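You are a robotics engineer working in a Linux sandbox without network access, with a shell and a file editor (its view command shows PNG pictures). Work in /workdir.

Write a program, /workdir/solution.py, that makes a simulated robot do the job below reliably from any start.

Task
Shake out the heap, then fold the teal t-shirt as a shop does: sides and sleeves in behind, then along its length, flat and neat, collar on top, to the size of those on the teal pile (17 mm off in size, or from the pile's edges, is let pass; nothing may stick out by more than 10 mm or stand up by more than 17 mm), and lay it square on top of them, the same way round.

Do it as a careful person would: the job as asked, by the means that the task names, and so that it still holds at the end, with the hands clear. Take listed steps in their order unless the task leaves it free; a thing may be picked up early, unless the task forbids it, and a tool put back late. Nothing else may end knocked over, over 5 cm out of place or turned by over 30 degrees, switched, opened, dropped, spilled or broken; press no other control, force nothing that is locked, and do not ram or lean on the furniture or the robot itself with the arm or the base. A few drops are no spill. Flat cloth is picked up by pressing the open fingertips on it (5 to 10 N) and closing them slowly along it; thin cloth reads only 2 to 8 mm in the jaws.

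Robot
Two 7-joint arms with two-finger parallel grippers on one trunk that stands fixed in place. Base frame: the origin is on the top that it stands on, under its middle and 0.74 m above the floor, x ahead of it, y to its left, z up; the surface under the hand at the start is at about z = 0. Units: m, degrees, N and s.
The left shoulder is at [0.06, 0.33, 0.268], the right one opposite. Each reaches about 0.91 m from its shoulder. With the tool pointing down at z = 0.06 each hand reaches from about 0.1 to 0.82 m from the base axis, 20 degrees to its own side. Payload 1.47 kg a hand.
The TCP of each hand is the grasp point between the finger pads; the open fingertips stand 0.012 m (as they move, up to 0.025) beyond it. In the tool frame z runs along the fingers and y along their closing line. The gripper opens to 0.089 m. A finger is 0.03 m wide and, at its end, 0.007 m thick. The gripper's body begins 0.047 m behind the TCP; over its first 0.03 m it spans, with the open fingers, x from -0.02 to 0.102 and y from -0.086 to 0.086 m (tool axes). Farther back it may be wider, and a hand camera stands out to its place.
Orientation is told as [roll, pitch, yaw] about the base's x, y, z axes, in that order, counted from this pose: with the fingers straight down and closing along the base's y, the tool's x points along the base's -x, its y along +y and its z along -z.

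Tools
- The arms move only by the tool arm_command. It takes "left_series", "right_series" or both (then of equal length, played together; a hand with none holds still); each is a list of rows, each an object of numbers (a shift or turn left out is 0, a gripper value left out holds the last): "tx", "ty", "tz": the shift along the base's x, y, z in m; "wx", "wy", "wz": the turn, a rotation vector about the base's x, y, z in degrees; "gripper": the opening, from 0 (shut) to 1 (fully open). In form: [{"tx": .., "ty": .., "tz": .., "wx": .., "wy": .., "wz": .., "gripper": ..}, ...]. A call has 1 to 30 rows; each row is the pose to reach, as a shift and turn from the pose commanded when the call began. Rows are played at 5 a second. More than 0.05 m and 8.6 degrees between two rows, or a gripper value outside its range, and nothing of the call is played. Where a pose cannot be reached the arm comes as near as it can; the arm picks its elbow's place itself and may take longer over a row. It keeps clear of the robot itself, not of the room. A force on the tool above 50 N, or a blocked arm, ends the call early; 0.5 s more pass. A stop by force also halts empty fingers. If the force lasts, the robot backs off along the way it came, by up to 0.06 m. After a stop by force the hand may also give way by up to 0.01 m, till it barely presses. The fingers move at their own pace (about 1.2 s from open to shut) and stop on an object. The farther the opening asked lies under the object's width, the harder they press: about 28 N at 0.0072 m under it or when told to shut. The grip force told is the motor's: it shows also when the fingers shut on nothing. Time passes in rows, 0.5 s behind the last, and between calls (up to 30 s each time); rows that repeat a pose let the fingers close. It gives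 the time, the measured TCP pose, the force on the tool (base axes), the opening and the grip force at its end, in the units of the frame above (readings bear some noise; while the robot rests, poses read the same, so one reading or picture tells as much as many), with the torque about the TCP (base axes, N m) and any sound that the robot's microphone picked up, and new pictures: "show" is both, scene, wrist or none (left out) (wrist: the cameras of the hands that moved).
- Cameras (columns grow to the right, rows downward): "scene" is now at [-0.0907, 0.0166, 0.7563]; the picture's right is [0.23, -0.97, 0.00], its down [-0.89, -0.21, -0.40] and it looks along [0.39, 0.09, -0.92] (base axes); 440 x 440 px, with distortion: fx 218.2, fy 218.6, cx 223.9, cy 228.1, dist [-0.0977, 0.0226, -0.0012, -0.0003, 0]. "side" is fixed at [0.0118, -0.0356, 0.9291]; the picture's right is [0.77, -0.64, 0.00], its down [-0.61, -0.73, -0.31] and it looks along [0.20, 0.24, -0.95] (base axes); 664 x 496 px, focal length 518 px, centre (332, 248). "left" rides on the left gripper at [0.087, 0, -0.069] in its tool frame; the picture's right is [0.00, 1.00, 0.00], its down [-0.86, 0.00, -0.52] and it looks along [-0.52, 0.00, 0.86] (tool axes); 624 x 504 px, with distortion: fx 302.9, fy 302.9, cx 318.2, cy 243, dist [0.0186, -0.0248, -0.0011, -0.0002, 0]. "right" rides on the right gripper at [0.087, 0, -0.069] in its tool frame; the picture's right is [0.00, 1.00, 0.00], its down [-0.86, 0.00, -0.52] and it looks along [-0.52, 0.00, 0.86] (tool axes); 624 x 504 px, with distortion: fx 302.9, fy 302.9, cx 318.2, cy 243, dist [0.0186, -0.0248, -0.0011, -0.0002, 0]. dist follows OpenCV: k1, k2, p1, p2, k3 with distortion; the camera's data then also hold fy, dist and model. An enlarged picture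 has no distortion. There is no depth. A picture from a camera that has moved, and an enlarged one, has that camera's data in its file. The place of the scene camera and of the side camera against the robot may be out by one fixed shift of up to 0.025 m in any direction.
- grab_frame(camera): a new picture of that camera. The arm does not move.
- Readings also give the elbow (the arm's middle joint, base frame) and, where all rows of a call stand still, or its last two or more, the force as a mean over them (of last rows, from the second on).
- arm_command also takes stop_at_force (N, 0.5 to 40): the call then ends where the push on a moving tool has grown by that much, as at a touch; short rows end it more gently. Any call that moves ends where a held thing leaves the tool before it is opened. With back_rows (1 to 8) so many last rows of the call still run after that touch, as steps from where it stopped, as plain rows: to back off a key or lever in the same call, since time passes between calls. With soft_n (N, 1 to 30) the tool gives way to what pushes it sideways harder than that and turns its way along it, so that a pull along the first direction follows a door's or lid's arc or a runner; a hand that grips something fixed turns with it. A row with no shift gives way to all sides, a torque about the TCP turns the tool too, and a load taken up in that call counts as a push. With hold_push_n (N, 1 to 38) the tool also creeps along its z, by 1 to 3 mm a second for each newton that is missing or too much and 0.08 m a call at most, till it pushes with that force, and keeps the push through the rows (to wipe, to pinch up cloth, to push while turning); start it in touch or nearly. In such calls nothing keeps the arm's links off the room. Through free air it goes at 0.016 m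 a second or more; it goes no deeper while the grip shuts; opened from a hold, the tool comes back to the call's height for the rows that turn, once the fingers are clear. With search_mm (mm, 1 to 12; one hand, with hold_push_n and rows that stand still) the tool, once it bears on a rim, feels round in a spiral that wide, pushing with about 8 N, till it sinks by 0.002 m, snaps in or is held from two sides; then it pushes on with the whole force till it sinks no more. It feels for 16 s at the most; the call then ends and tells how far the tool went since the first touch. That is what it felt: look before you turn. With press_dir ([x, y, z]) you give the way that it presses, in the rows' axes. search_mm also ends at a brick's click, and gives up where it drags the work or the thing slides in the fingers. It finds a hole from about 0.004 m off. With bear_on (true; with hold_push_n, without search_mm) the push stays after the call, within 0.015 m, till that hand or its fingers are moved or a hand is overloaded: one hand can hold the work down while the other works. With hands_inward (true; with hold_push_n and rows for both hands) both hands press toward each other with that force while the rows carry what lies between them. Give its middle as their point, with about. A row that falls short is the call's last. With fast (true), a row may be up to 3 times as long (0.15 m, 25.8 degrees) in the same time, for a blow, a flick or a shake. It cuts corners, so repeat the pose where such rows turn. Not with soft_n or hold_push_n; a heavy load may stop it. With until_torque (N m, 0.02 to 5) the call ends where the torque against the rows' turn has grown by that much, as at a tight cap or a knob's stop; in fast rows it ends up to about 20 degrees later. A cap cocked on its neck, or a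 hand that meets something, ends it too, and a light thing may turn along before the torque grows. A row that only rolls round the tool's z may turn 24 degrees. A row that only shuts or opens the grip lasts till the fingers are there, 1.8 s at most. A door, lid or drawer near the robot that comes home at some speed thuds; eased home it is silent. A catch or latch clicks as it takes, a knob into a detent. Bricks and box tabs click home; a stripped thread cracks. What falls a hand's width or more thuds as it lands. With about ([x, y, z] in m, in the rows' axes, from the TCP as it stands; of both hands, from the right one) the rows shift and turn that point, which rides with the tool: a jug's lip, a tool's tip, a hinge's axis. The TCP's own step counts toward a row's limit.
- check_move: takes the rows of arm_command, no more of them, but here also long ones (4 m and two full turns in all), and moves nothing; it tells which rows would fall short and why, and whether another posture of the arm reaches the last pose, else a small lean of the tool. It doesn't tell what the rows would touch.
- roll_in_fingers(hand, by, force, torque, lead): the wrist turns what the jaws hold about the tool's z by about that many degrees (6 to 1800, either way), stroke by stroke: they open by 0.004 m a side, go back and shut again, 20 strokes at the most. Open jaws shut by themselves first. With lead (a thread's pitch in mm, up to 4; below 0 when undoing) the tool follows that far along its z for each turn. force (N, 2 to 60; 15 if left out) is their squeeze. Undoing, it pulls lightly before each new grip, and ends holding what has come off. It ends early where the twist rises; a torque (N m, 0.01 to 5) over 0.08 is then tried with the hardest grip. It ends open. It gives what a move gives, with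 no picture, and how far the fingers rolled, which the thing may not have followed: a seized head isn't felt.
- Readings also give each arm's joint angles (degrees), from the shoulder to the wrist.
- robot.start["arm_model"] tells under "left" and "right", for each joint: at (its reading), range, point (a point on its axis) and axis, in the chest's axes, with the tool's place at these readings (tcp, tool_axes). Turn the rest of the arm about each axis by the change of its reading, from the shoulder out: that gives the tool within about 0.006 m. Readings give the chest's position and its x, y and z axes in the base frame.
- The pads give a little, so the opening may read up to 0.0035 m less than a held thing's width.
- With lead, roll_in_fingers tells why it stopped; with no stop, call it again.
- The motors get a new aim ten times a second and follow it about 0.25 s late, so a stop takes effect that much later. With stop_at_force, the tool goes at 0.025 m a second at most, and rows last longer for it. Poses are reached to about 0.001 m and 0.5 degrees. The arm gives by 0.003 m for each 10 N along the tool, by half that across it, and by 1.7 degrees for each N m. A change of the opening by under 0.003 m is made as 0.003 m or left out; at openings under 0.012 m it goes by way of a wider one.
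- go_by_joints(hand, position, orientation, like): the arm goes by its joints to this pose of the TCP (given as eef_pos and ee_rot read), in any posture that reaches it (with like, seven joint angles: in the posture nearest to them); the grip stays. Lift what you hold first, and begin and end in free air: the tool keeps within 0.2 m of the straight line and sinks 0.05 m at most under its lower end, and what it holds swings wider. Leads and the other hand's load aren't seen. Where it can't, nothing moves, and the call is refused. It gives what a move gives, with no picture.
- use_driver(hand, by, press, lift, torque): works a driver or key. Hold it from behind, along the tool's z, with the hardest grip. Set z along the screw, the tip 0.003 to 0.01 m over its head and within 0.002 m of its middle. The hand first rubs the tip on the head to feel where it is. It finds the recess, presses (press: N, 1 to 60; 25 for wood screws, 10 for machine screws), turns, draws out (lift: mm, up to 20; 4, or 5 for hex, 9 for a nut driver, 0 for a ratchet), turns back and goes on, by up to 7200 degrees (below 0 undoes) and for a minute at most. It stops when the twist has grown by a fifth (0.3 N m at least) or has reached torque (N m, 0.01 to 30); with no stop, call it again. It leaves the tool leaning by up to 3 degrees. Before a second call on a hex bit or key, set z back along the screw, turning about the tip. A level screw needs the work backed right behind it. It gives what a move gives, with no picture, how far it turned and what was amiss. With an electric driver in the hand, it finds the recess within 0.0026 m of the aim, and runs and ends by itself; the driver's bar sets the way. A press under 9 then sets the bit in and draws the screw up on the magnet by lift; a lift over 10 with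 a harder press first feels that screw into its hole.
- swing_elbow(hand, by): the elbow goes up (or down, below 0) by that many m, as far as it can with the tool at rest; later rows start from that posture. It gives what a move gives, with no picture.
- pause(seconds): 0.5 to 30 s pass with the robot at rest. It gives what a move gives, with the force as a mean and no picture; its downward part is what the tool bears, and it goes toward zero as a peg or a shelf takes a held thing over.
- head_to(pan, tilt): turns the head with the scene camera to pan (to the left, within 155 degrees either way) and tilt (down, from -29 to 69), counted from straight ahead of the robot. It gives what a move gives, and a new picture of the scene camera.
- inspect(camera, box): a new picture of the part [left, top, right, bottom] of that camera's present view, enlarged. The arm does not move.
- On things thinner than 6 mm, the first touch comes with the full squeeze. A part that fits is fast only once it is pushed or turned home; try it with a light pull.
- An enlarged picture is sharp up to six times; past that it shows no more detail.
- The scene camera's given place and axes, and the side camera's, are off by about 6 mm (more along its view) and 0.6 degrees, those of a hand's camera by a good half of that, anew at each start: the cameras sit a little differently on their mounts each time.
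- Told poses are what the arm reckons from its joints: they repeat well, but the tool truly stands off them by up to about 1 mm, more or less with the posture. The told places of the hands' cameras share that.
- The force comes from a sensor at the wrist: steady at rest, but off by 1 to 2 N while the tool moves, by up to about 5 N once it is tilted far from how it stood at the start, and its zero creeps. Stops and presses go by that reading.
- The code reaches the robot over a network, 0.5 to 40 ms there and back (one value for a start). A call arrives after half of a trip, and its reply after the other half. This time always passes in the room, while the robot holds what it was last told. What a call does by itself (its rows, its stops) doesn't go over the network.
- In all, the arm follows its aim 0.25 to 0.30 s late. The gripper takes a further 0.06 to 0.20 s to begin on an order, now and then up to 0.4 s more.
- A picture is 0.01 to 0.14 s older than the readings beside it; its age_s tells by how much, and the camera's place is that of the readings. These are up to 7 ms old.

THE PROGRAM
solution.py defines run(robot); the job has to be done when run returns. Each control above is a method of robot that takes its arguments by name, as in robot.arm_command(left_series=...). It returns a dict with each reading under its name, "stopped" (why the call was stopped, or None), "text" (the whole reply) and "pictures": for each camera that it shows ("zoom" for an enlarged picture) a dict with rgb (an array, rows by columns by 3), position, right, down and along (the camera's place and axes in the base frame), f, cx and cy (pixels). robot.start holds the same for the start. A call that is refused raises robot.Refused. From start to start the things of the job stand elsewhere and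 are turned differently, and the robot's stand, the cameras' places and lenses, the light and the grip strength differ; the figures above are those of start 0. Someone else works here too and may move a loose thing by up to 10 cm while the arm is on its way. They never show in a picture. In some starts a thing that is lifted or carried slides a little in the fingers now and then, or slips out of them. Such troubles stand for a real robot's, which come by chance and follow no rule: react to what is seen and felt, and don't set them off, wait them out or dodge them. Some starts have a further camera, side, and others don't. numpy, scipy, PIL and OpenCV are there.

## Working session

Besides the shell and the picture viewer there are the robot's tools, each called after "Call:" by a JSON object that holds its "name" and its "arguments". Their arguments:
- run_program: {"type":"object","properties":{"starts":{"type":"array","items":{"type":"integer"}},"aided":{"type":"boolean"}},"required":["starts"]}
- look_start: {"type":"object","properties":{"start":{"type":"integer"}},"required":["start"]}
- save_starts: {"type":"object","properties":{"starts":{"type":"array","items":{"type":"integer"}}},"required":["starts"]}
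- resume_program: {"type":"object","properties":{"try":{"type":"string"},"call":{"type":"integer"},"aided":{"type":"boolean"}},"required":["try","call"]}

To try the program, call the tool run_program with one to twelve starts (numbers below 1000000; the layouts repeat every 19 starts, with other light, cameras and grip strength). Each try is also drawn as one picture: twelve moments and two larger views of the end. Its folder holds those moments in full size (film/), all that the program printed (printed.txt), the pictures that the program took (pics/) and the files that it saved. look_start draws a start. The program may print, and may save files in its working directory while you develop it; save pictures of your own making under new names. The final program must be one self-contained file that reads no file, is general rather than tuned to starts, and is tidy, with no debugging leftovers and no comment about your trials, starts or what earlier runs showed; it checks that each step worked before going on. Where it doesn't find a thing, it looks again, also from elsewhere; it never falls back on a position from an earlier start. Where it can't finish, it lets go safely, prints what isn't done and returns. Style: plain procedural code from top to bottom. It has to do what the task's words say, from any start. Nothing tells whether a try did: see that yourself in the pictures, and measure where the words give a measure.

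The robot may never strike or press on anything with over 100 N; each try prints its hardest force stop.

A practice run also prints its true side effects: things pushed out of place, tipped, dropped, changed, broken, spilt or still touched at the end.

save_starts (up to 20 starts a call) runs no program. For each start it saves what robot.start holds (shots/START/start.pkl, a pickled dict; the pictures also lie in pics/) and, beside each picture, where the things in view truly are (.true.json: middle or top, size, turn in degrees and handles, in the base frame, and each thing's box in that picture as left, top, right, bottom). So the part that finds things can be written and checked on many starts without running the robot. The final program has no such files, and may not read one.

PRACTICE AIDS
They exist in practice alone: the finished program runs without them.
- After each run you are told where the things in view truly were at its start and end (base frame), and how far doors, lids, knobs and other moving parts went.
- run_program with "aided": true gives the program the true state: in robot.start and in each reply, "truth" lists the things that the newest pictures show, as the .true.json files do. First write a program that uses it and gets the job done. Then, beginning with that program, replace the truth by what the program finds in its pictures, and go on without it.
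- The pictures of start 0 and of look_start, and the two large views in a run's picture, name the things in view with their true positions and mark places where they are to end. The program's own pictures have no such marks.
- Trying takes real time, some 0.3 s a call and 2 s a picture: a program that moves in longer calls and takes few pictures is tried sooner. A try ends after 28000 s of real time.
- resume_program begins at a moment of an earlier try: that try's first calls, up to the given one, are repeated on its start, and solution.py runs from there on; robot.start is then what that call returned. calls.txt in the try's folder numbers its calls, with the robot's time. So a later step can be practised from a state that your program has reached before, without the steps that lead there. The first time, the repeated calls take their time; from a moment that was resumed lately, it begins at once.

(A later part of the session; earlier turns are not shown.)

```bash
cd /workdir && cat mk.sh && wc -l src/*.py && ls runs | tail -20
```

```text
cat src/a_body.py src/b_motion.py src/c_see.py src/d_job.py src/x_debug.py src/t.py > solution.py
  182 src/a_body.py
  259 src/b_motion.py
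  233 src/c_see.py
  500 src/d_job.py
    8 src/t.py
   81 src/x_debug.py
  229 src/x_first.py
   65 src/x_see.py
 1557 total
008_start3
008_start5
008_start6
008_start9
009_start0
009_start10
009_start11
009_start12
009_start13
009_start14
009_start3
009_start5
009_start6
009_start9
010_start12
011_start13
012_start12
013_start13
014_start12
015_start13
```

```bash
cd /workdir && cat src/a_body.py src/b_motion.py
```

```text
import itertools

import cv2
import numpy as np
from scipy.spatial.transform import Rotation as Rot

HANDS = ('left', 'right')
OTHER = {'left': 'right', 'right': 'left'}
BASE = {'left': np.array([0.06, 0.33]), 'right': np.array([0.06, -0.33])}
SHOULDER_Z = 0.268
DOWN = np.diag([-1.0, 1.0, -1.0])
FULL = 0.089
SHELF_Z, SHELF_DEPTH = 0.70, 0.24       # room left along every wall for what hangs on it
S = {}


# ---------------------------------------------------------------- geometry
# A "stance" of a hand is [x, y, z, cam, tilt_x, tilt_y]: the lowest edge of the shut fingertips, the
# direction of its camera side and the way and angle that its fingertips lean (degrees).

def unit(a):
    return np.stack([np.cos(np.radians(a)), np.sin(np.radians(a))], -1)


def angle(v):
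    v = np.asarray(v)
    return np.degrees(np.arctan2(v[..., 1], v[..., 0]))


def wrap(a):
    return (a + 180.0) % 360.0 - 180.0


def norm(v):
    return np.linalg.norm(v, axis=-1)


def normed(v):
    return v / np.maximum(norm(v), 1e-9)[..., None]


def left_of(v):
    return np.stack([-v[..., 1], v[..., 0]], -1)


def dot(a, b):
    return np.sum(a * b, -1)


def stance(h, xy, z, cam=None, tilt=(0.0, 0.0)):
    az = angle(np.asarray(xy)[:2] - BASE[h])
    return np.array([xy[0], xy[1], z, az if cam is None else az + wrap(cam - az), tilt[0], tilt[1]])


def raised(V, dz):
    return V + np.array([0, 0, dz, 0, 0, 0])


def tip_offset(R):
    edge = np.clip(6 * R[..., 2, :2], -1, 1) * [0.015, 0.007]
    return 0.0245 * R[..., 2] - edge[..., :1] * R[..., 0] - edge[..., 1:] * R[..., 1]


def tool_pose(V):
    """TCP place and tool axes of stances."""
    V = np.asarray(V, float)
    flat = V.reshape(-1, 6)
    zero = np.zeros(len(flat))
    swing = Rot.from_rotvec(np.stack([flat[:, 5], -flat[:, 4], zero], 1), degrees=True)
    twist = Rot.from_rotvec(np.stack([zero, zero, flat[:, 3] + 180], 1), degrees=True)
    R = ((swing * twist).as_matrix() @ DOWN).reshape(V.shape[:-1] + (3, 3))
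    return V[..., :3] - tip_offset(R), R


def stance_of(h, p, R):
    tilt = normed(R[:2, 2]) * np.degrees(np.arccos(np.clip(-R[2, 2], -1, 1)))
    swing = Rot.from_rotvec([tilt[1], -tilt[0], 0], degrees=True).as_matrix()
    tips = p + tip_offset(R)
    return stance(h, tips, tips[2], angle((swing.T @ R)[:, 0]), tilt)


# ---------------------------------------------------------------- room for the arms
HAND_BALLS = np.array([[0, 0, 0], [0, 0.035, -0.06], [0, -0.035, -0.06], [0.085, 0, -0.08],
                       [0, 0, -0.11], [0, 0, -0.175], [0, 0, -0.24]])
RADII = np.array([0.02, 0.035, 0.035, 0.032, 0.048, 0.045, 0.05,
                  0.06, 0.05, 0.05, 0.06, 0.08, 0.07, 0.07, 0.09, 0.07, 0.065])


def limbs(h, V):
    """Balls that cover the arm with its elbow on top, and how far (m) its joints stay from their limits."""
    p, R = tool_pose(V)
    z = R[..., 2]
    shoulder = np.r_[BASE[h], SHOULDER_Z]
    flange = p - 0.247 * z
    fore = normed((flange - shoulder) * [1, 1, 0]) + [0, 0, 0.3]
    for _ in range(6):
        side = normed(fore - dot(fore, z)[..., None] * z)
        wrist = flange - 0.076 * side
        out = normed((wrist - shoulder) * [1, 1, 0])
        W = dot(wrist - shoulder, out) + 1j * (wrist[..., 2] - SHOULDER_Z)
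        D = np.abs(W)
        E = 0.2977 * W / D * np.exp(1j * np.arccos(np.clip((D * D - 0.0347) / (0.5954 * D), -1, 1)))
        f = (W - E) / np.abs(W - E) * np.exp(-0.2225j)
        fore = f.real[..., None] * out + f.imag[..., None] * [0, 0, 1]
    arm = np.stack([W, W - 0.09 * f, W - 0.18 * f, W - 0.27 * f, E, 0.68 * E, 0.36 * E, 0 * E, 0 * E - 0.11j, 0 * E - 0.21j], -1)
    arm = shoulder + arm.real[..., None] * out[..., None, :] + arm.imag[..., None] * [0, 0, 1]
    hand = p[..., None, :] + np.einsum('...ij,kj->...ki', R, HAND_BALLS)
    bend = np.degrees(np.arccos(np.clip(dot(fore, z), -1, 1)))
    roll = np.degrees(np.arccos(np.clip(dot(side, R[..., 0]), -1, 1)))
    up = normed([0, 0, 1] - fore[..., 2:] * fore)
    twist = np.degrees(np.arccos(np.clip(-dot(normed(z - dot(z, fore)[..., None] * fore), up), -1, 1)))
    joints = np.minimum.reduce([0.645 - D, D - 0.175, W.real - 0.07, (bend - 8) / 400, (150 - roll) / 600, (95 - twist) / 600])
    return np.concatenate([hand, arm], -2), joints


def slack(h, V):
    """Least room (m) that stances leave to the joints' limits, the walls, the shelf, the mast and the arm itself."""
    P, joints = limbs(h, V)
    gaps = np.hypot(P[..., 0] - np.clip(P[..., 0], -0.08, np.where(P[..., 2] < 0.2, 0.05, 0.0)), P[..., 1]) - 0.035
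    for normal, offset, wall in S['edges']:
        if wall:
            a = offset + 0.01 - P[..., :2] @ normal
            gaps = np.minimum.reduce([gaps, a, np.hypot(np.maximum(a - SHELF_DEPTH, 0), np.maximum(SHELF_Z - P[..., 2], 0))])
    gaps[..., 1:7] = np.minimum(gaps[..., 1:7], P[..., 1:7, 2] + 0.02)
    own = norm(P[..., :7, None, :] - P[..., None, 14:, :]) - RADII[:7, None] - RADII[14:]
    return np.minimum.reduce([(gaps - RADII)[..., :12].min(-1), own.min((-1, -2)) + 0.015, joints])


def apart(L, R):
    """Least distance between the two arms, from their balls."""
    L, R = L.astype(np.float32), R.astype(np.float32)
    d2 = dot(L, L)[..., :, None] + dot(R, R)[..., None, :] - 2 * L @ np.swapaxes(R, -1, -2)
    return (np.sqrt(np.maximum(d2, 0)) - RADII[:, None] - RADII).min((-1, -2))


LEANS = np.arange(-40.0, 51.0, 10.0)
ENOUGH = 0.03
HOVER = 0.06


def with_hover(V):
    return np.concatenate([V, raised(V[..., [0, -1], :], HOVER)], -2)


def postures(h, way, keep):
    """The best ways for a hand to follow a path of stances, leaning about its closing line, either side forward."""
    f = np.linspace(0, 1, len(way))
    az = angle(way[:, :2] - BASE[h])
    options, costs = [], []
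    for flip, a, b in itertools.product((0.0, 180.0), LEANS, LEANS):
        if abs(a - b) <= 50:
            V = way.copy()
            V[:, 3] += az[0] + wrap(way[0, 3] + flip - az[0]) - way[0, 3]
            V[:, 4:] += (a + f * (b - a))[:, None] * unit(V[:, 3])
            options.append(V)
            costs.append((abs(a) + abs(b) + abs(a - b)) * 4e-5 + np.abs(V[:, 3] - az).max() * 2e-5)
    options, costs = np.array(options), np.array(costs)
    room = np.minimum(slack(h, with_hover(options)).min(1), ENOUGH)
    best = np.argsort(costs - room)[:keep]
    return options[best], room[best], costs[best]


def share_out(ways, keep=70):
    """Gives one or two paths to the hands. Returns the room that this leaves and each hand's stances, in the paths' order."""
    found = []
    for order in (HANDS, HANDS[::-1]):
        sets = {h: postures(h, way, keep) for h, way in zip(order, ways)}
        if len(ways) == 1:
            V, room, cost = sets[order[0]]
            found.append((room[0] - cost[0], room[0], {order[0]: V[0]}))
            continue
        (VL, room_l, cost_l), (VR, room_r, cost_r) = sets['left'], sets['right']
        room = np.minimum(room_l[:, None], room_r)
        if room.max() > -0.03:
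            L, R = limbs('left', with_hover(VL))[0], limbs('right', with_hover(VR))[0]
            room = np.minimum(room, apart(L[:, None], R[None]).min(-1))
        else:
            room = room - 0.2
        score = room - cost_l[:, None] - cost_r
        i, j = np.unravel_index(score.argmax(), score.shape)
        found.append((score[i, j], room[i, j], {h: VL[i] if h == 'left' else VR[j] for h in order}))
    return max(found, key=lambda f: f[0])[1:]


# ---------------------------------------------------------------- moving
class Halt(Exception):
    """A move or a grasp did not come off; the step may be tried again."""


class Slip(Halt):
    """The cloth left a hand on the way; holds the legs that were still to go."""


class Spoilt(Exception):
    """The shirt does not lie as a step needs it; it has to be shaken out anew."""


def measured(h):
    r = S['last']
    return np.array(r[h + '_eef_pos']), Rot.from_euler('xyz', r[h + '_ee_rot'], degrees=True).as_matrix() @ DOWN


def take_reading(reply, hands=()):
    """Keeps a reply; the named hands are from now on taken to be aimed where they stand."""
    S['last'] = reply
    for h in hands:
        S['aim'][h] = stance_of(h, *measured(h))
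    return reply


def force(h):
    return np.array(S['last'][h + '_wrist_force'])


def opening(h):
    return S['last'][h + '_finger_gap']


def play(robot, rows, gaps, **options):
    """Plays rows of stances (hand -> array) with their openings (hand -> list)."""
    count, k = len(next(iter(rows.values()))), 0
    while k < count:
        series = {}
        for h, V in rows.items():
            p0, R0 = tool_pose(S['aim'][h])
            p, R = tool_pose(V[k:k + 30])
            steps = np.c_[p - p0, Rot.from_matrix(R @ R0.T).as_rotvec(degrees=True)]
            series[h + '_series'] = [dict(zip(('tx', 'ty', 'tz', 'wx', 'wy', 'wz'), map(float, s))) for s in steps]
            for row, gap in zip(series[h + '_series'], gaps[h][k:]):
                if gap is not None:
                    row['gripper'] = min(float(gap) / FULL, 1.0)
        reply = take_reading(robot.arm_command(**series, **options))
        remark(reply)  #dbg
        if reply['stopped'] or 'out of reach' in reply['text']:
            take_reading(reply, rows)
            if 'left the tool' not in str(reply['stopped']):
                raise Halt('an arm was stopped')
            behind = sum(norm(V[k:k + 30, :3] - S['aim'][h][:3]) + np.abs(wrap(V[k:k + 30, 3] - S['aim'][h][3])) / 200 for h, V in rows.items())
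            k += int(behind.argmin())
            for h, V in rows.items():
                S['aim'][h][3] = V[k, 3] + wrap(S['aim'][h][3] - V[k, 3])
            raise Slip([dict({h: V[i] for h, V in rows.items()}, gap=next(iter(gaps.values()))[i]) for i in range(k, count)])
        for h, V in rows.items():
            S['aim'][h] = np.array(V[k:k + 30][-1])
        k += 30


def glide(robot, *legs, step=0.045, turn=8.0, **options):
    """Goes through legs (hand -> stance). A leg may also give 'gap', its own 'step' and its least 'rows'."""
    hands = [h for h in HANDS if any(h in leg for leg in legs)]
    now = {h: S['aim'][h] for h in hands}
    rows, gaps = {h: [] for h in hands}, {h: [] for h in hands}
    for leg in legs:
        count = leg.get('rows', 1)
        for h in hands:
            p, R = tool_pose(np.linspace(now[h], leg.get(h, now[h]), 5))
            turned = np.degrees(Rot.from_matrix(R[1:] @ np.swapaxes(R[:-1], 1, 2)).magnitude())
            count = max(count, 4 * norm(np.diff(p, axis=0)).max() / leg.get('step', step), 4 * turned.max() / turn)
        count = int(np.ceil(count))
        for h in hands:
            rows[h] += list(np.linspace(now[h], leg.get(h, now[h]), count + 1)[1:])
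            gaps[h] += [leg.get('gap') if h in leg else None] * count
            now[h] = rows[h][-1]
    play(robot, {h: np.array(V) for h, V in rows.items()}, gaps, **options)


def grip(robot, hands, gap):
    take_reading(robot.arm_command(**{h + '_series': [{'gripper': gap / FULL}] for h in hands}))


def round_base(h, A, B, f):
    """Stances between two others, on a curve round the arm's base."""
    ends = []
    for V in (A, B):
        az, out = angle(V[:2] - BASE[h]), normed(V[:2] - BASE[h])
        ends.append([norm(V[:2] - BASE[h]), az, V[2], wrap(V[3] - az), V[4:] @ out, V[4:] @ left_of(out)])
    r, az, z, cam, ahead, aside = (np.array(ends[0]) + np.outer(f, np.subtract(ends[1], ends[0]))).T
    out = unit(az)
    V = np.c_[BASE[h] + r[:, None] * out, z, az + cam, ahead[:, None] * out + aside[:, None] * left_of(out)]
    V[:, 3] += A[3] - (ends[0][1] + ends[0][3])
    return V


def resting(h):
    out = unit(30.0 if h == 'left' else -3.0)
    return stance(h, BASE[h] + 0.36 * out, 0.2, tilt=5 * out)


def raise_elbow(robot, h):
    """Brings an elbow that has swung aside back on top."""
    elbow = limbs(h, S['aim'][h])[0][11]
    if norm(np.array(S['last'][h + '_elbow']) - elbow) > 0.07:
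        log('   elbow', h, np.round(elbow, 2), S['last'][h + '_elbow'], S['last']['time'])  #dbg
        try:
            take_reading(robot.swing_elbow(hand=h, by=0.2))
            log('      ->', S['last'][h + '_elbow'], S['last']['time'], S['last'][h + '_joint angles'])  #dbg
        except robot.Refused as why:
            log('      refused', why)  #dbg
            pass


def travel(robot, goals, gap=None):
    """Takes empty hands through free air to stances, the other hand making way if it has to."""
    start = dict(S['aim'])
    goals = {h: V for h, V in goals.items() if np.abs(V - start[h]).max() > 1e-6} or goals
    f = np.linspace(0, 1, 7)[1:]
    rest = {h: resting(h) for h in HANDS}
    plans = []
    for aside in ({}, rest) if len(goals) == 1 else ({},):
        end = {**start, **aside, **goals}
        lifted = {h: raised(V, max(HOVER - V[2], 0)) if end[h] is not V else V for h, V in start.items()}
        plans.append([lifted, end])
        for h in HANDS:
            o = OTHER[h]
            plans.append([lifted, {h: end[h], o: lifted[o]}, end])
            plans.append([lifted, {h: rest[h], o: end[o]}, end])
            plans.append([lifted, {h: rest[h], o: lifted[o]}, {h: rest[h], o: end[o]}, end])
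    best = None
    for plan in plans:
        ways = {h: np.concatenate([round_base(h, a[h], b[h], f) for a, b in zip(plan, plan[1:])]) for h in HANDS}
        between = apart(*(limbs(h, ways[h])[0] for h in HANDS))
        room = np.minimum.reduce([slack(h, ways[h]) for h in HANDS] + [between])
        length = np.maximum(*(norm(np.diff(ways[h][:, :3], axis=0)) for h in HANDS)).sum()
        score = min(room.min(), ENOUGH) + 0.3 * min(room[-1], ENOUGH) + 0.1 * min(between[1:-2].min(), 0.08) - 0.005 * length - 0.001 * len(plan)
        if best is None or score > best[0]:
            best = score, plan, ways, room.min()
    _, plan, ways, room = best
    if room < 0.005: log('   travel room', round(room, 3), len(plan))  #dbg
    moving = [h for h in HANDS if np.abs(ways[h] - start[h]).max() > 1e-6] or list(goals)
    marks = {h: np.vstack([plan[0][h], ways[h]])[::2] for h in moving}
    for h in moving:
        marks[h][:, 3] = np.unwrap(marks[h][:, 3], period=360)
        if norm(marks[h][:, :3] - start[h][:3]).max() > 0.12:
            raise_elbow(robot, h)
    legs = [dict({h: marks[h][i] for h in moving}, gap=gap if i else None) for i in range(len(marks[moving[0]]))]
    glide(robot, *legs[all(plan[0][h][2] == start[h][2] for h in moving):], step=0.049, turn=8.4)
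    for h in moving:
        V = S['aim'][h]
        S['aim'][h] = stance(h, V, V[2], V[3], V[4:])


def forward(h, q):
    """TCP place, tool axes and the joints' points and axes at these joint angles."""
    model = S['model'][h]
    R, t, points, axes = np.eye(3), np.array(S['chest']), [], []
    for a, p, qi, q0 in zip(model['axis'], model['point'], q, model['at']):
        a, p = normed(np.array(a)), np.array(p)
        points.append(R @ p + t)
        axes.append(R @ a)
        turn = Rot.from_rotvec(a * (qi - q0), degrees=True).as_matrix()
        t, R = t + R @ (p - turn @ p), R @ turn
    return R @ np.array(model['tcp']) + t, R @ np.array(model['tool_axes']).T, np.array(points), np.array(axes)


def jump(robot, h, V):
    """Goes by joints to a stance, in the posture with the elbow on top."""
    p, R = tool_pose(V)
    sign = -1.0 if h == 'left' else 1.0
    az = angle((p - 0.2 * R[:, 2])[:2] - BASE[h])
    q = np.array([sign * az, 10.0, 0.0, 110.0, 0.0, 60.0, sign * wrap(az - V[3])])
    free = [0, 1, 3, 4, 5, 6]
    for _ in range(40):
        t, Q, points, axes = forward(h, q)
        miss = np.r_[p - t, 0.3 * Rot.from_matrix(R @ Q.T).as_rotvec()]
        J = np.r_[np.cross(axes, t - points).T, 0.3 * axes.T][:, free]
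        change = np.degrees(np.linalg.solve(J.T @ J + 1e-4 * np.eye(6), J.T @ miss))
        q[free] += change * min(1.0, 20.0 / max(np.abs(change).max(), 1e-9))
    rpy = Rot.from_matrix(R @ DOWN.T).as_euler('xyz', degrees=True)
    take_reading(robot.go_by_joints(hand=h, position=p.tolist(), orientation=rpy.tolist(), like=wrap(q).tolist()), [h])
    remark(S['last'])  #dbg


def free_stance(h, xy, z, cam=None):
    """A stance that leans toward or away from the arm's base as little as leaves it room."""
    leans = np.arange(-40, 71, 2.0)
    V = np.array([stance(h, xy, z, cam, a * normed(np.asarray(xy)[:2] - BASE[h])) for a in leans])
    return V[np.argmin(np.abs(leans) * 2e-4 + np.maximum(0.025 - slack(h, V), 0))]


def viewpoint(target, height, half, hands=HANDS):
    """A hand and a stance from which its camera, at a height, has a free view of what lies within half of the target."""
    options = []
    for h in hands:
        az = angle(target - BASE[h])
        lean, turn = np.array(list(itertools.product(np.arange(-8.0, 46.0, 5.0), np.arange(-60.0, 61.0, 15.0)))).T
        side, ahead = unit(az + turn), np.tan(np.radians(lean - 24 + 17 * half / height))
        V = np.c_[np.zeros((len(lean), 3)), az + turn, lean[:, None] * side]
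        p, R = tool_pose(V)
        eye = np.c_[target - (ahead * height)[:, None] * side, np.full(len(lean), height)]
        V[:, :3] = eye - R @ [0.087, 0, -0.069] - p
        balls = limbs(h, V)[0][:, 12:]
        down = np.clip(1 - balls[..., 2:] / height, 0, 1)
        sight = norm(balls[..., :2] - eye[:, None, :2] - down * (target - eye[:, None, :2])) - RADII[12:] - down[..., 0] * half
        score = np.minimum(slack(h, V), ENOUGH) + 0.3 * np.minimum(sight.min(1), 0) - 0.015 * np.abs(ahead) - 5e-5 * np.abs(turn)
        options.append((score.max() - 0.012 * (h == 'right') - 0.01 * norm(target - BASE[h]), h, V[score.argmax()]))
    _, h, V = max(options, key=lambda option: option[0])
    return h, stance(h, V, V[2], V[3], V[4:])


# ---------------------------------------------------------------- taking and letting go of cloth
def press(robot, spots, push):
    """Comes down from above on stances and corrects their height till each hand bears with this force."""
    zero = {h: force(h)[2] for h in spots}
    aim = dict(spots)
    glide(robot, {h: raised(V, 0.014) for h, V in aim.items()}, dict(aim, rows=2))
    for _ in range(4):
        felt = {h: force(h)[2] - zero[h] for h in spots}
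        log('   press', {h[0]: (round(float(felt[h]), 1), round(float(aim[h][2]), 4)) for h in spots})  #dbg
        if all(abs(f - push) < 1.7 for f in felt.values()):
            break
        aim = {h: raised(aim[h], np.clip((f - push) * 0.00055, -0.004, 0.006) - (0.001 if f < 0.7 else 0)) for h, f in felt.items()}
        glide(robot, dict(aim, rows=2))


def pinch(robot, spots, inward, gap, push=7.0, least=0.0014):
    """Presses the open fingertips on the cloth at stances and shuts them; a hand that misses tries farther inward."""
    travel(robot, {h: raised(V, HOVER) for h, V in spots.items()}, gap)
    S['seen'] = None
    for _ in range(3):
        press(robot, spots, push)
        grip(robot, spots, 0.0)
        tell('pinched', list(spots))  #dbg
        spots = {h: V + np.r_[0.004 * inward[h], 0, 0, 0, 0] for h, V in spots.items() if opening(h) < least}
        if not spots:
            return
        gap, push = gap + 0.008, push + 1.0
        glide(robot, dict({h: raised(S['aim'][h], 0.006) for h in spots}, gap=0.012, rows=2),
              dict({h: raised(V, 0.03) for h, V in spots.items()}, gap=gap, rows=3))
    raise Halt('the fingers did not get hold of the cloth')


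def let_go(robot):
    """Opens both hands where they are and takes them to rest."""
    for _ in range(3):
        try:
            take_reading(S['last'], HANDS)
            glide(robot, dict({h: raised(V, 0.004) for h, V in S['aim'].items()}, gap=0.04, rows=3),
                  {h: raised(V, np.clip(0.12 - V[2], 0.004, 0.06)) for h, V in S['aim'].items()})
            return travel(robot, {h: resting(h) for h in HANDS}, FULL)
        except (Halt, robot.Refused):
            pass
```

```bash
cd /workdir && cat src/c_see.py
```

```text
# ---------------------------------------------------------------- pictures
def project(pic, P):
    d = np.asarray(P, float) - pic['position']
    z = d @ pic['along']
    x, y = d @ pic['right'] / np.maximum(z, 1e-3), d @ pic['down'] / np.maximum(z, 1e-3)
    r2 = x * x + y * y
    if pic.get('dist') is not None:
        k1, k2, p1, p2, k3 = pic['dist']
        s = 1 + k1 * r2 + k2 * r2 ** 2 + k3 * r2 ** 3
        x, y = x * s + 2 * p1 * x * y + p2 * (r2 + 2 * x * x), y * s + p1 * (r2 + 2 * y * y) + 2 * p2 * x * y
    uv = np.stack([pic['f'] * x + pic['cx'], pic.get('fy', pic['f']) * y + pic['cy']], -1)
    return np.where(((z < 0.01) | (r2 > 2.6))[..., None], -1e4, uv)


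def grid(centre, half, cell):
    """Places on a square of the table, with x along the columns and y along the rows."""
    a = np.arange(-half, half + cell / 2, cell)
    return np.stack(np.meshgrid(centre[0] + a, centre[1] + a), -1)


def sample(pic, image, G, z=0.0):
    """What an image of this picture shows at places of a grid, at height z."""
    uv = project(pic, np.dstack([G, np.broadcast_to(z, G.shape[:2])])).astype(np.float32)
    return cv2.remap(image.astype(np.float32), uv[..., 0], uv[..., 1], cv2.INTER_LINEAR)


def blur(image, sigma):
    return cv2.GaussianBlur(image.astype(np.float32), (0, 0), sigma)


def opened(mask, size):
    return cv2.morphologyEx(mask.astype(np.uint8), cv2.MORPH_OPEN, np.ones((size, size), np.uint8)) > 0


def grown(mask, size):
    return cv2.dilate(mask.astype(np.uint8), np.ones((size, size), np.uint8)) > 0


def tealness(pic):
    r, g, b = blur(pic['rgb'], 0.8).transpose(2, 0, 1)
    return (np.minimum(g, 1.25 * b) - r) / (g + r + 20)


def shading(pic, fine, coarse):
    light = np.log(pic['rgb'].mean(2) + 5)
    return blur(light, fine) - blur(light, coarse)


def past_fingers(pic):
    """The part of a hand camera's picture that its open fingers leave free."""
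    v, u = np.indices(pic['rgb'].shape[:2])
    u, v = np.abs(u - pic['cx']) / pic['f'], (v - pic['cy']) / pic['f']
    return (v < 0.13) | ((v < 0.68) & (u < 0.32)) | (v < u - 0.42)


def patches(mask, G, least=0.004):
    """Outlines of the patches in a mask that cover at least that area, the largest first."""
    cell = G[0, 1, 0] - G[0, 0, 0]
    found = cv2.findContours(mask.astype(np.uint8), cv2.RETR_EXTERNAL, cv2.CHAIN_APPROX_NONE)[0]
    found = sorted((c for c in found if cv2.contourArea(c) * cell ** 2 >= least), key=cv2.contourArea, reverse=True)
    return [G[c[:, 0, 1], c[:, 0, 0]] for c in found]


def filled(o, G):
    cells = np.round((o - G[0, 0]) / (G[0, 1, 0] - G[0, 0, 0])).astype(np.int32)
    return cv2.fillPoly(np.zeros(G.shape[:2], np.uint8), [cells], 1) > 0


def area(o):
    return cv2.contourArea(o.astype(np.float32))


def middle(o):
    return (o.max(0) + o.min(0)) / 2


def depth_in(o, p):
    return cv2.pointPolygonTest(o.astype(np.float32), (float(p[0]), float(p[1])), True)


def extent(o, p, u, half=0.008):
    """How far an outline reaches from p along u, within a narrow lane."""
    lane = np.abs((o - p) @ left_of(u)) < half
    if not lane.any():
        raise Spoilt('the cloth does not lie as it should')
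    far = (o[lane] - p) @ u
    return float(np.median(far[far > far.max() - 0.02]))


def straightest(points, guess, span, both=True, cell=0.001):
    """The direction near a guess along which the points (and, with both, across which) line up best."""
    def sharpness(a):
        bins = [np.bincount(((c - c.min()) / cell).astype(int) + 8, minlength=1) for c in (points @ unit(a + 90), points @ unit(a))]
        return sum(np.sum(np.convolve(b, np.hanning(11)) ** 2) for b in bins[:1 + both])
    return max(guess + np.arange(-span, span + 0.1, 0.5), key=sharpness)


def heights(pics, G, low, high):
    """Height of the surface over a grid, from two pictures of a hand camera."""
    grains = [shading(pic, 0.8, 3) for pic in pics]
    levels = np.arange(low, high, 0.0015)
    scores = []
    for z in levels:
        a, b = (sample(pic, grain, G, z) for pic, grain in zip(pics, grains))
        scores.append(blur(a * b, 5) / np.sqrt(blur(a * a, 5) * blur(b * b, 5) + 1e-12))
    return cv2.medianBlur(levels[np.argmax(scores, 0)].astype(np.float32), 5)


# ---------------------------------------------------------------- the table
ROOM = grid([0.4, 0.2], 0.95, 0.01)


def past_robot(pic):
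    """The part of a picture that the arms and the mast leave free."""
    chains = [(np.array([[0, 0, 0], [-0.02, 0, 0.68]]), 0.045)]
    for h in HANDS:
        tcp, _, joints, _ = forward(h, S['last'][h + '_joint angles'])
        chains.append((np.vstack([np.r_[BASE[h], 0], joints[1:], tcp]), 0.095))
    free = np.ones(pic['rgb'].shape[:2], np.uint8)
    for chain, radius in chains:
        for p in np.linspace(chain[:-1], chain[1:], 12).reshape(-1, 3):
            u, v = project(pic, p)
            depth = (p - pic['position']) @ pic['along']
            if u > -1e3 and depth > 0.3:
                cv2.circle(free, (int(u), int(v)), int(pic['f'] * radius / depth), 0, -1)
    return free > 0


def top_view(pic, usable):
    """A picture laid on the table's plane: what it sees, its warmth, its greenness and its teal."""
    r, g, b = np.log(blur(pic['rgb'], 1.0) + 3).transpose(2, 0, 1)
    return dict(seen=sample(pic, usable, ROOM) > 0.99, warm=sample(pic, r - b, ROOM),
                green=sample(pic, blur(g - 0.6 * r - 0.4 * b, 1.5), ROOM), teal=sample(pic, tealness(pic), ROOM) > 0.06)


def edge_lengths(view, normal):
    """For each offset along a normal, the length of line at which the table's colour gives way to another."""
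    def at(name, k):
        return cv2.warpAffine(view[name].astype(np.float32), np.c_[np.eye(2), -k * normal], view[name].shape[::-1])
    usable = (at('plain', -1.5) > 0.99) & (at('plain', 1.5) > 0.99) & (at('warm', -1.5) > view['wood'] - 0.15)
    step = sum(np.clip((at(name, -1.5) - at(name, 1.5))[usable] / size, -1, 1) for name, size in (('warm', 0.2), ('green', 0.04)))
    return np.bincount(np.round(ROOM[usable] @ normal / 0.01).astype(int) + 200, step, 400) * 0.005


def table_edges(head_views, hand_views, near):
    """The table's edges as (outward normal, offset, whether a wall stands there)."""
    views = []
    for view in head_views + hand_views:
        plain = view['seen'] & ~grown(view['teal'], 5)
        close = plain & (norm(ROOM - near) < 0.45)
        if close.sum() > 200:
            wood = np.percentile(view['warm'][close], 70)
            views.append(dict(view, wood=wood, plain=plain & ~grown(view['warm'] > wood + 0.4, 5), rough=any(view is v for v in head_views)))
    def lengths(a):
        return sum(np.convolve(edge_lengths(v, unit(a)), [0.1, 0.25, 0.3, 0.25, 0.1] if v['rough'] else [1.0], 'same') for v in views)
    def strength(a):
        return sum(lengths(a + turn).max() ** 2 for turn in (0, 90, 180, 270))
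    along = max(np.arange(0.0, 90.0, 2.0), key=strength)
    along = max(along + np.arange(-1.5, 1.6, 0.5), key=strength)
    lines = []
    for a in along + np.array([0, 90, 180, 270]):
        found = lengths(a)
        found[:int(max(p @ unit(a) for p in (near, *BASE.values())) / 0.01) + 208] = 0
        k = np.argmax(found * np.linspace(1.6, 0.4, 400))
        if found[k] > 0.04:
            lines.append((unit(a), (k - 200) * 0.01))
    over = np.array([ROOM @ normal - offset for normal, offset in lines])
    edges = []
    for i, (normal, offset) in enumerate(lines):
        beyond = (over[i] > 0.03) & (over[i] < 0.25) & (np.delete(over, i, 0) < -0.05).all(0)
        before = (over < -0.03).all(0) & (over[i] > -0.25)
        drops = [np.median(tones[before & v['plain']], 0) - tones[beyond & v['plain']]
                 for v in views if (before & v['plain']).any() for tones in [np.dstack([v['warm'] - 4.5 * v['green'], v['green']])]]
        if sum(map(len, drops)) > 50:
            greyer, redder = np.median(np.concatenate(drops), 0)
            log('   edge', int(angle(normal)), round(offset, 2), round(greyer, 2), round(redder, 3))  #dbg
            if greyer > 0.11 or redder > 0.012:
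                edges.append((normal, offset, bool(greyer > 0.11)))
    return edges


# ---------------------------------------------------------------- the shirt in a picture
def body_frame(o, e):
    """Middle of the hem, direction to the collar and the body's width, from an outline and a rough direction."""
    for _ in range(2):
        s = o @ e - np.percentile(o @ e, 5)
        sides = o[(s > 0.035) & (s < 0.19)]
        if len(sides) < 20:
            raise Spoilt('the shirt does not lie open')
        e = unit(straightest(sides, angle(e), 20, both=False))
    t = sides @ left_of(e)
    mid = (t.max() + t.min()) / 2
    low, high = np.median(t[t < mid]), np.median(t[t > mid])
    centre = (sides @ e).mean() * e + (low + high) / 2 * left_of(e)
    return centre - extent(o, centre, -e, 0.07) * e, e, high - low


def shoulder_edge(pic, fold, e, d, guess):
    """Where the edge of a shoulder that lies folded back shows as a dark line, 0.09 m to the side d of the fold's middle."""
    back, slope = np.meshgrid(guess + np.arange(-0.03, 0.03, 0.001), np.arange(0.15, 0.8, 0.025))
    t = np.arange(0.065, 0.151, 0.0025)
    line = fold + t[:, None] * d - (back[..., None] - slope[..., None] * (t - 0.09))[..., None] * e
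    dark = np.clip(-sample(pic, shading(pic, 0.7, 2.5), line.reshape(-1, len(t), 2), 0.005), -0.07, 0.07).mean(1)
    best = dark.argmax()
    return fold + 0.09 * d - back.ravel()[best] * e, dark[best]


def print_mask(teal, red, inside):
    return ~grown(~inside, 5) & (teal < 0.55 * np.median(teal[inside])) & (red > 1.2 * np.median(red[inside]))


def printed(pic, o, z):
    """Outlines of the print within a piece of teal cloth, the largest first."""
    G = grid(middle(o), np.ptp(o, axis=0).max() / 2 + 0.01, 0.001)
    return patches(print_mask(sample(pic, tealness(pic), G, z), sample(pic, pic['rgb'][..., 0], G, z), filled(o, G)), G, 1e-5)


def print_pose(pic, o, z):
    """Middle of the printed disc and the direction from the lettering over it to the collar, if they show."""
    marks = printed(pic, o, z)
    if len(marks) < 2 or not 0.004 < area(marks[0]) < 0.011:
        return None
    G = grid(middle(marks[0]), 0.09, 0.001)
    emblem = filled(marks[0], G)
    disc = cv2.morphologyEx(emblem.astype(np.uint8), cv2.MORPH_OPEN, cv2.getStructuringElement(cv2.MORPH_ELLIPSE, (51, 51))) > 0
    wings = G[emblem & ~grown(disc, 11)]
    if not disc.any() or len(wings) < 30:
        return None
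    centre = G[disc].mean(0)
    up = np.linalg.svd(wings - wings.mean(0), full_matrices=False)[2][1]
    return centre, up * np.sign((centre - middle(marks[1])) @ up)
```

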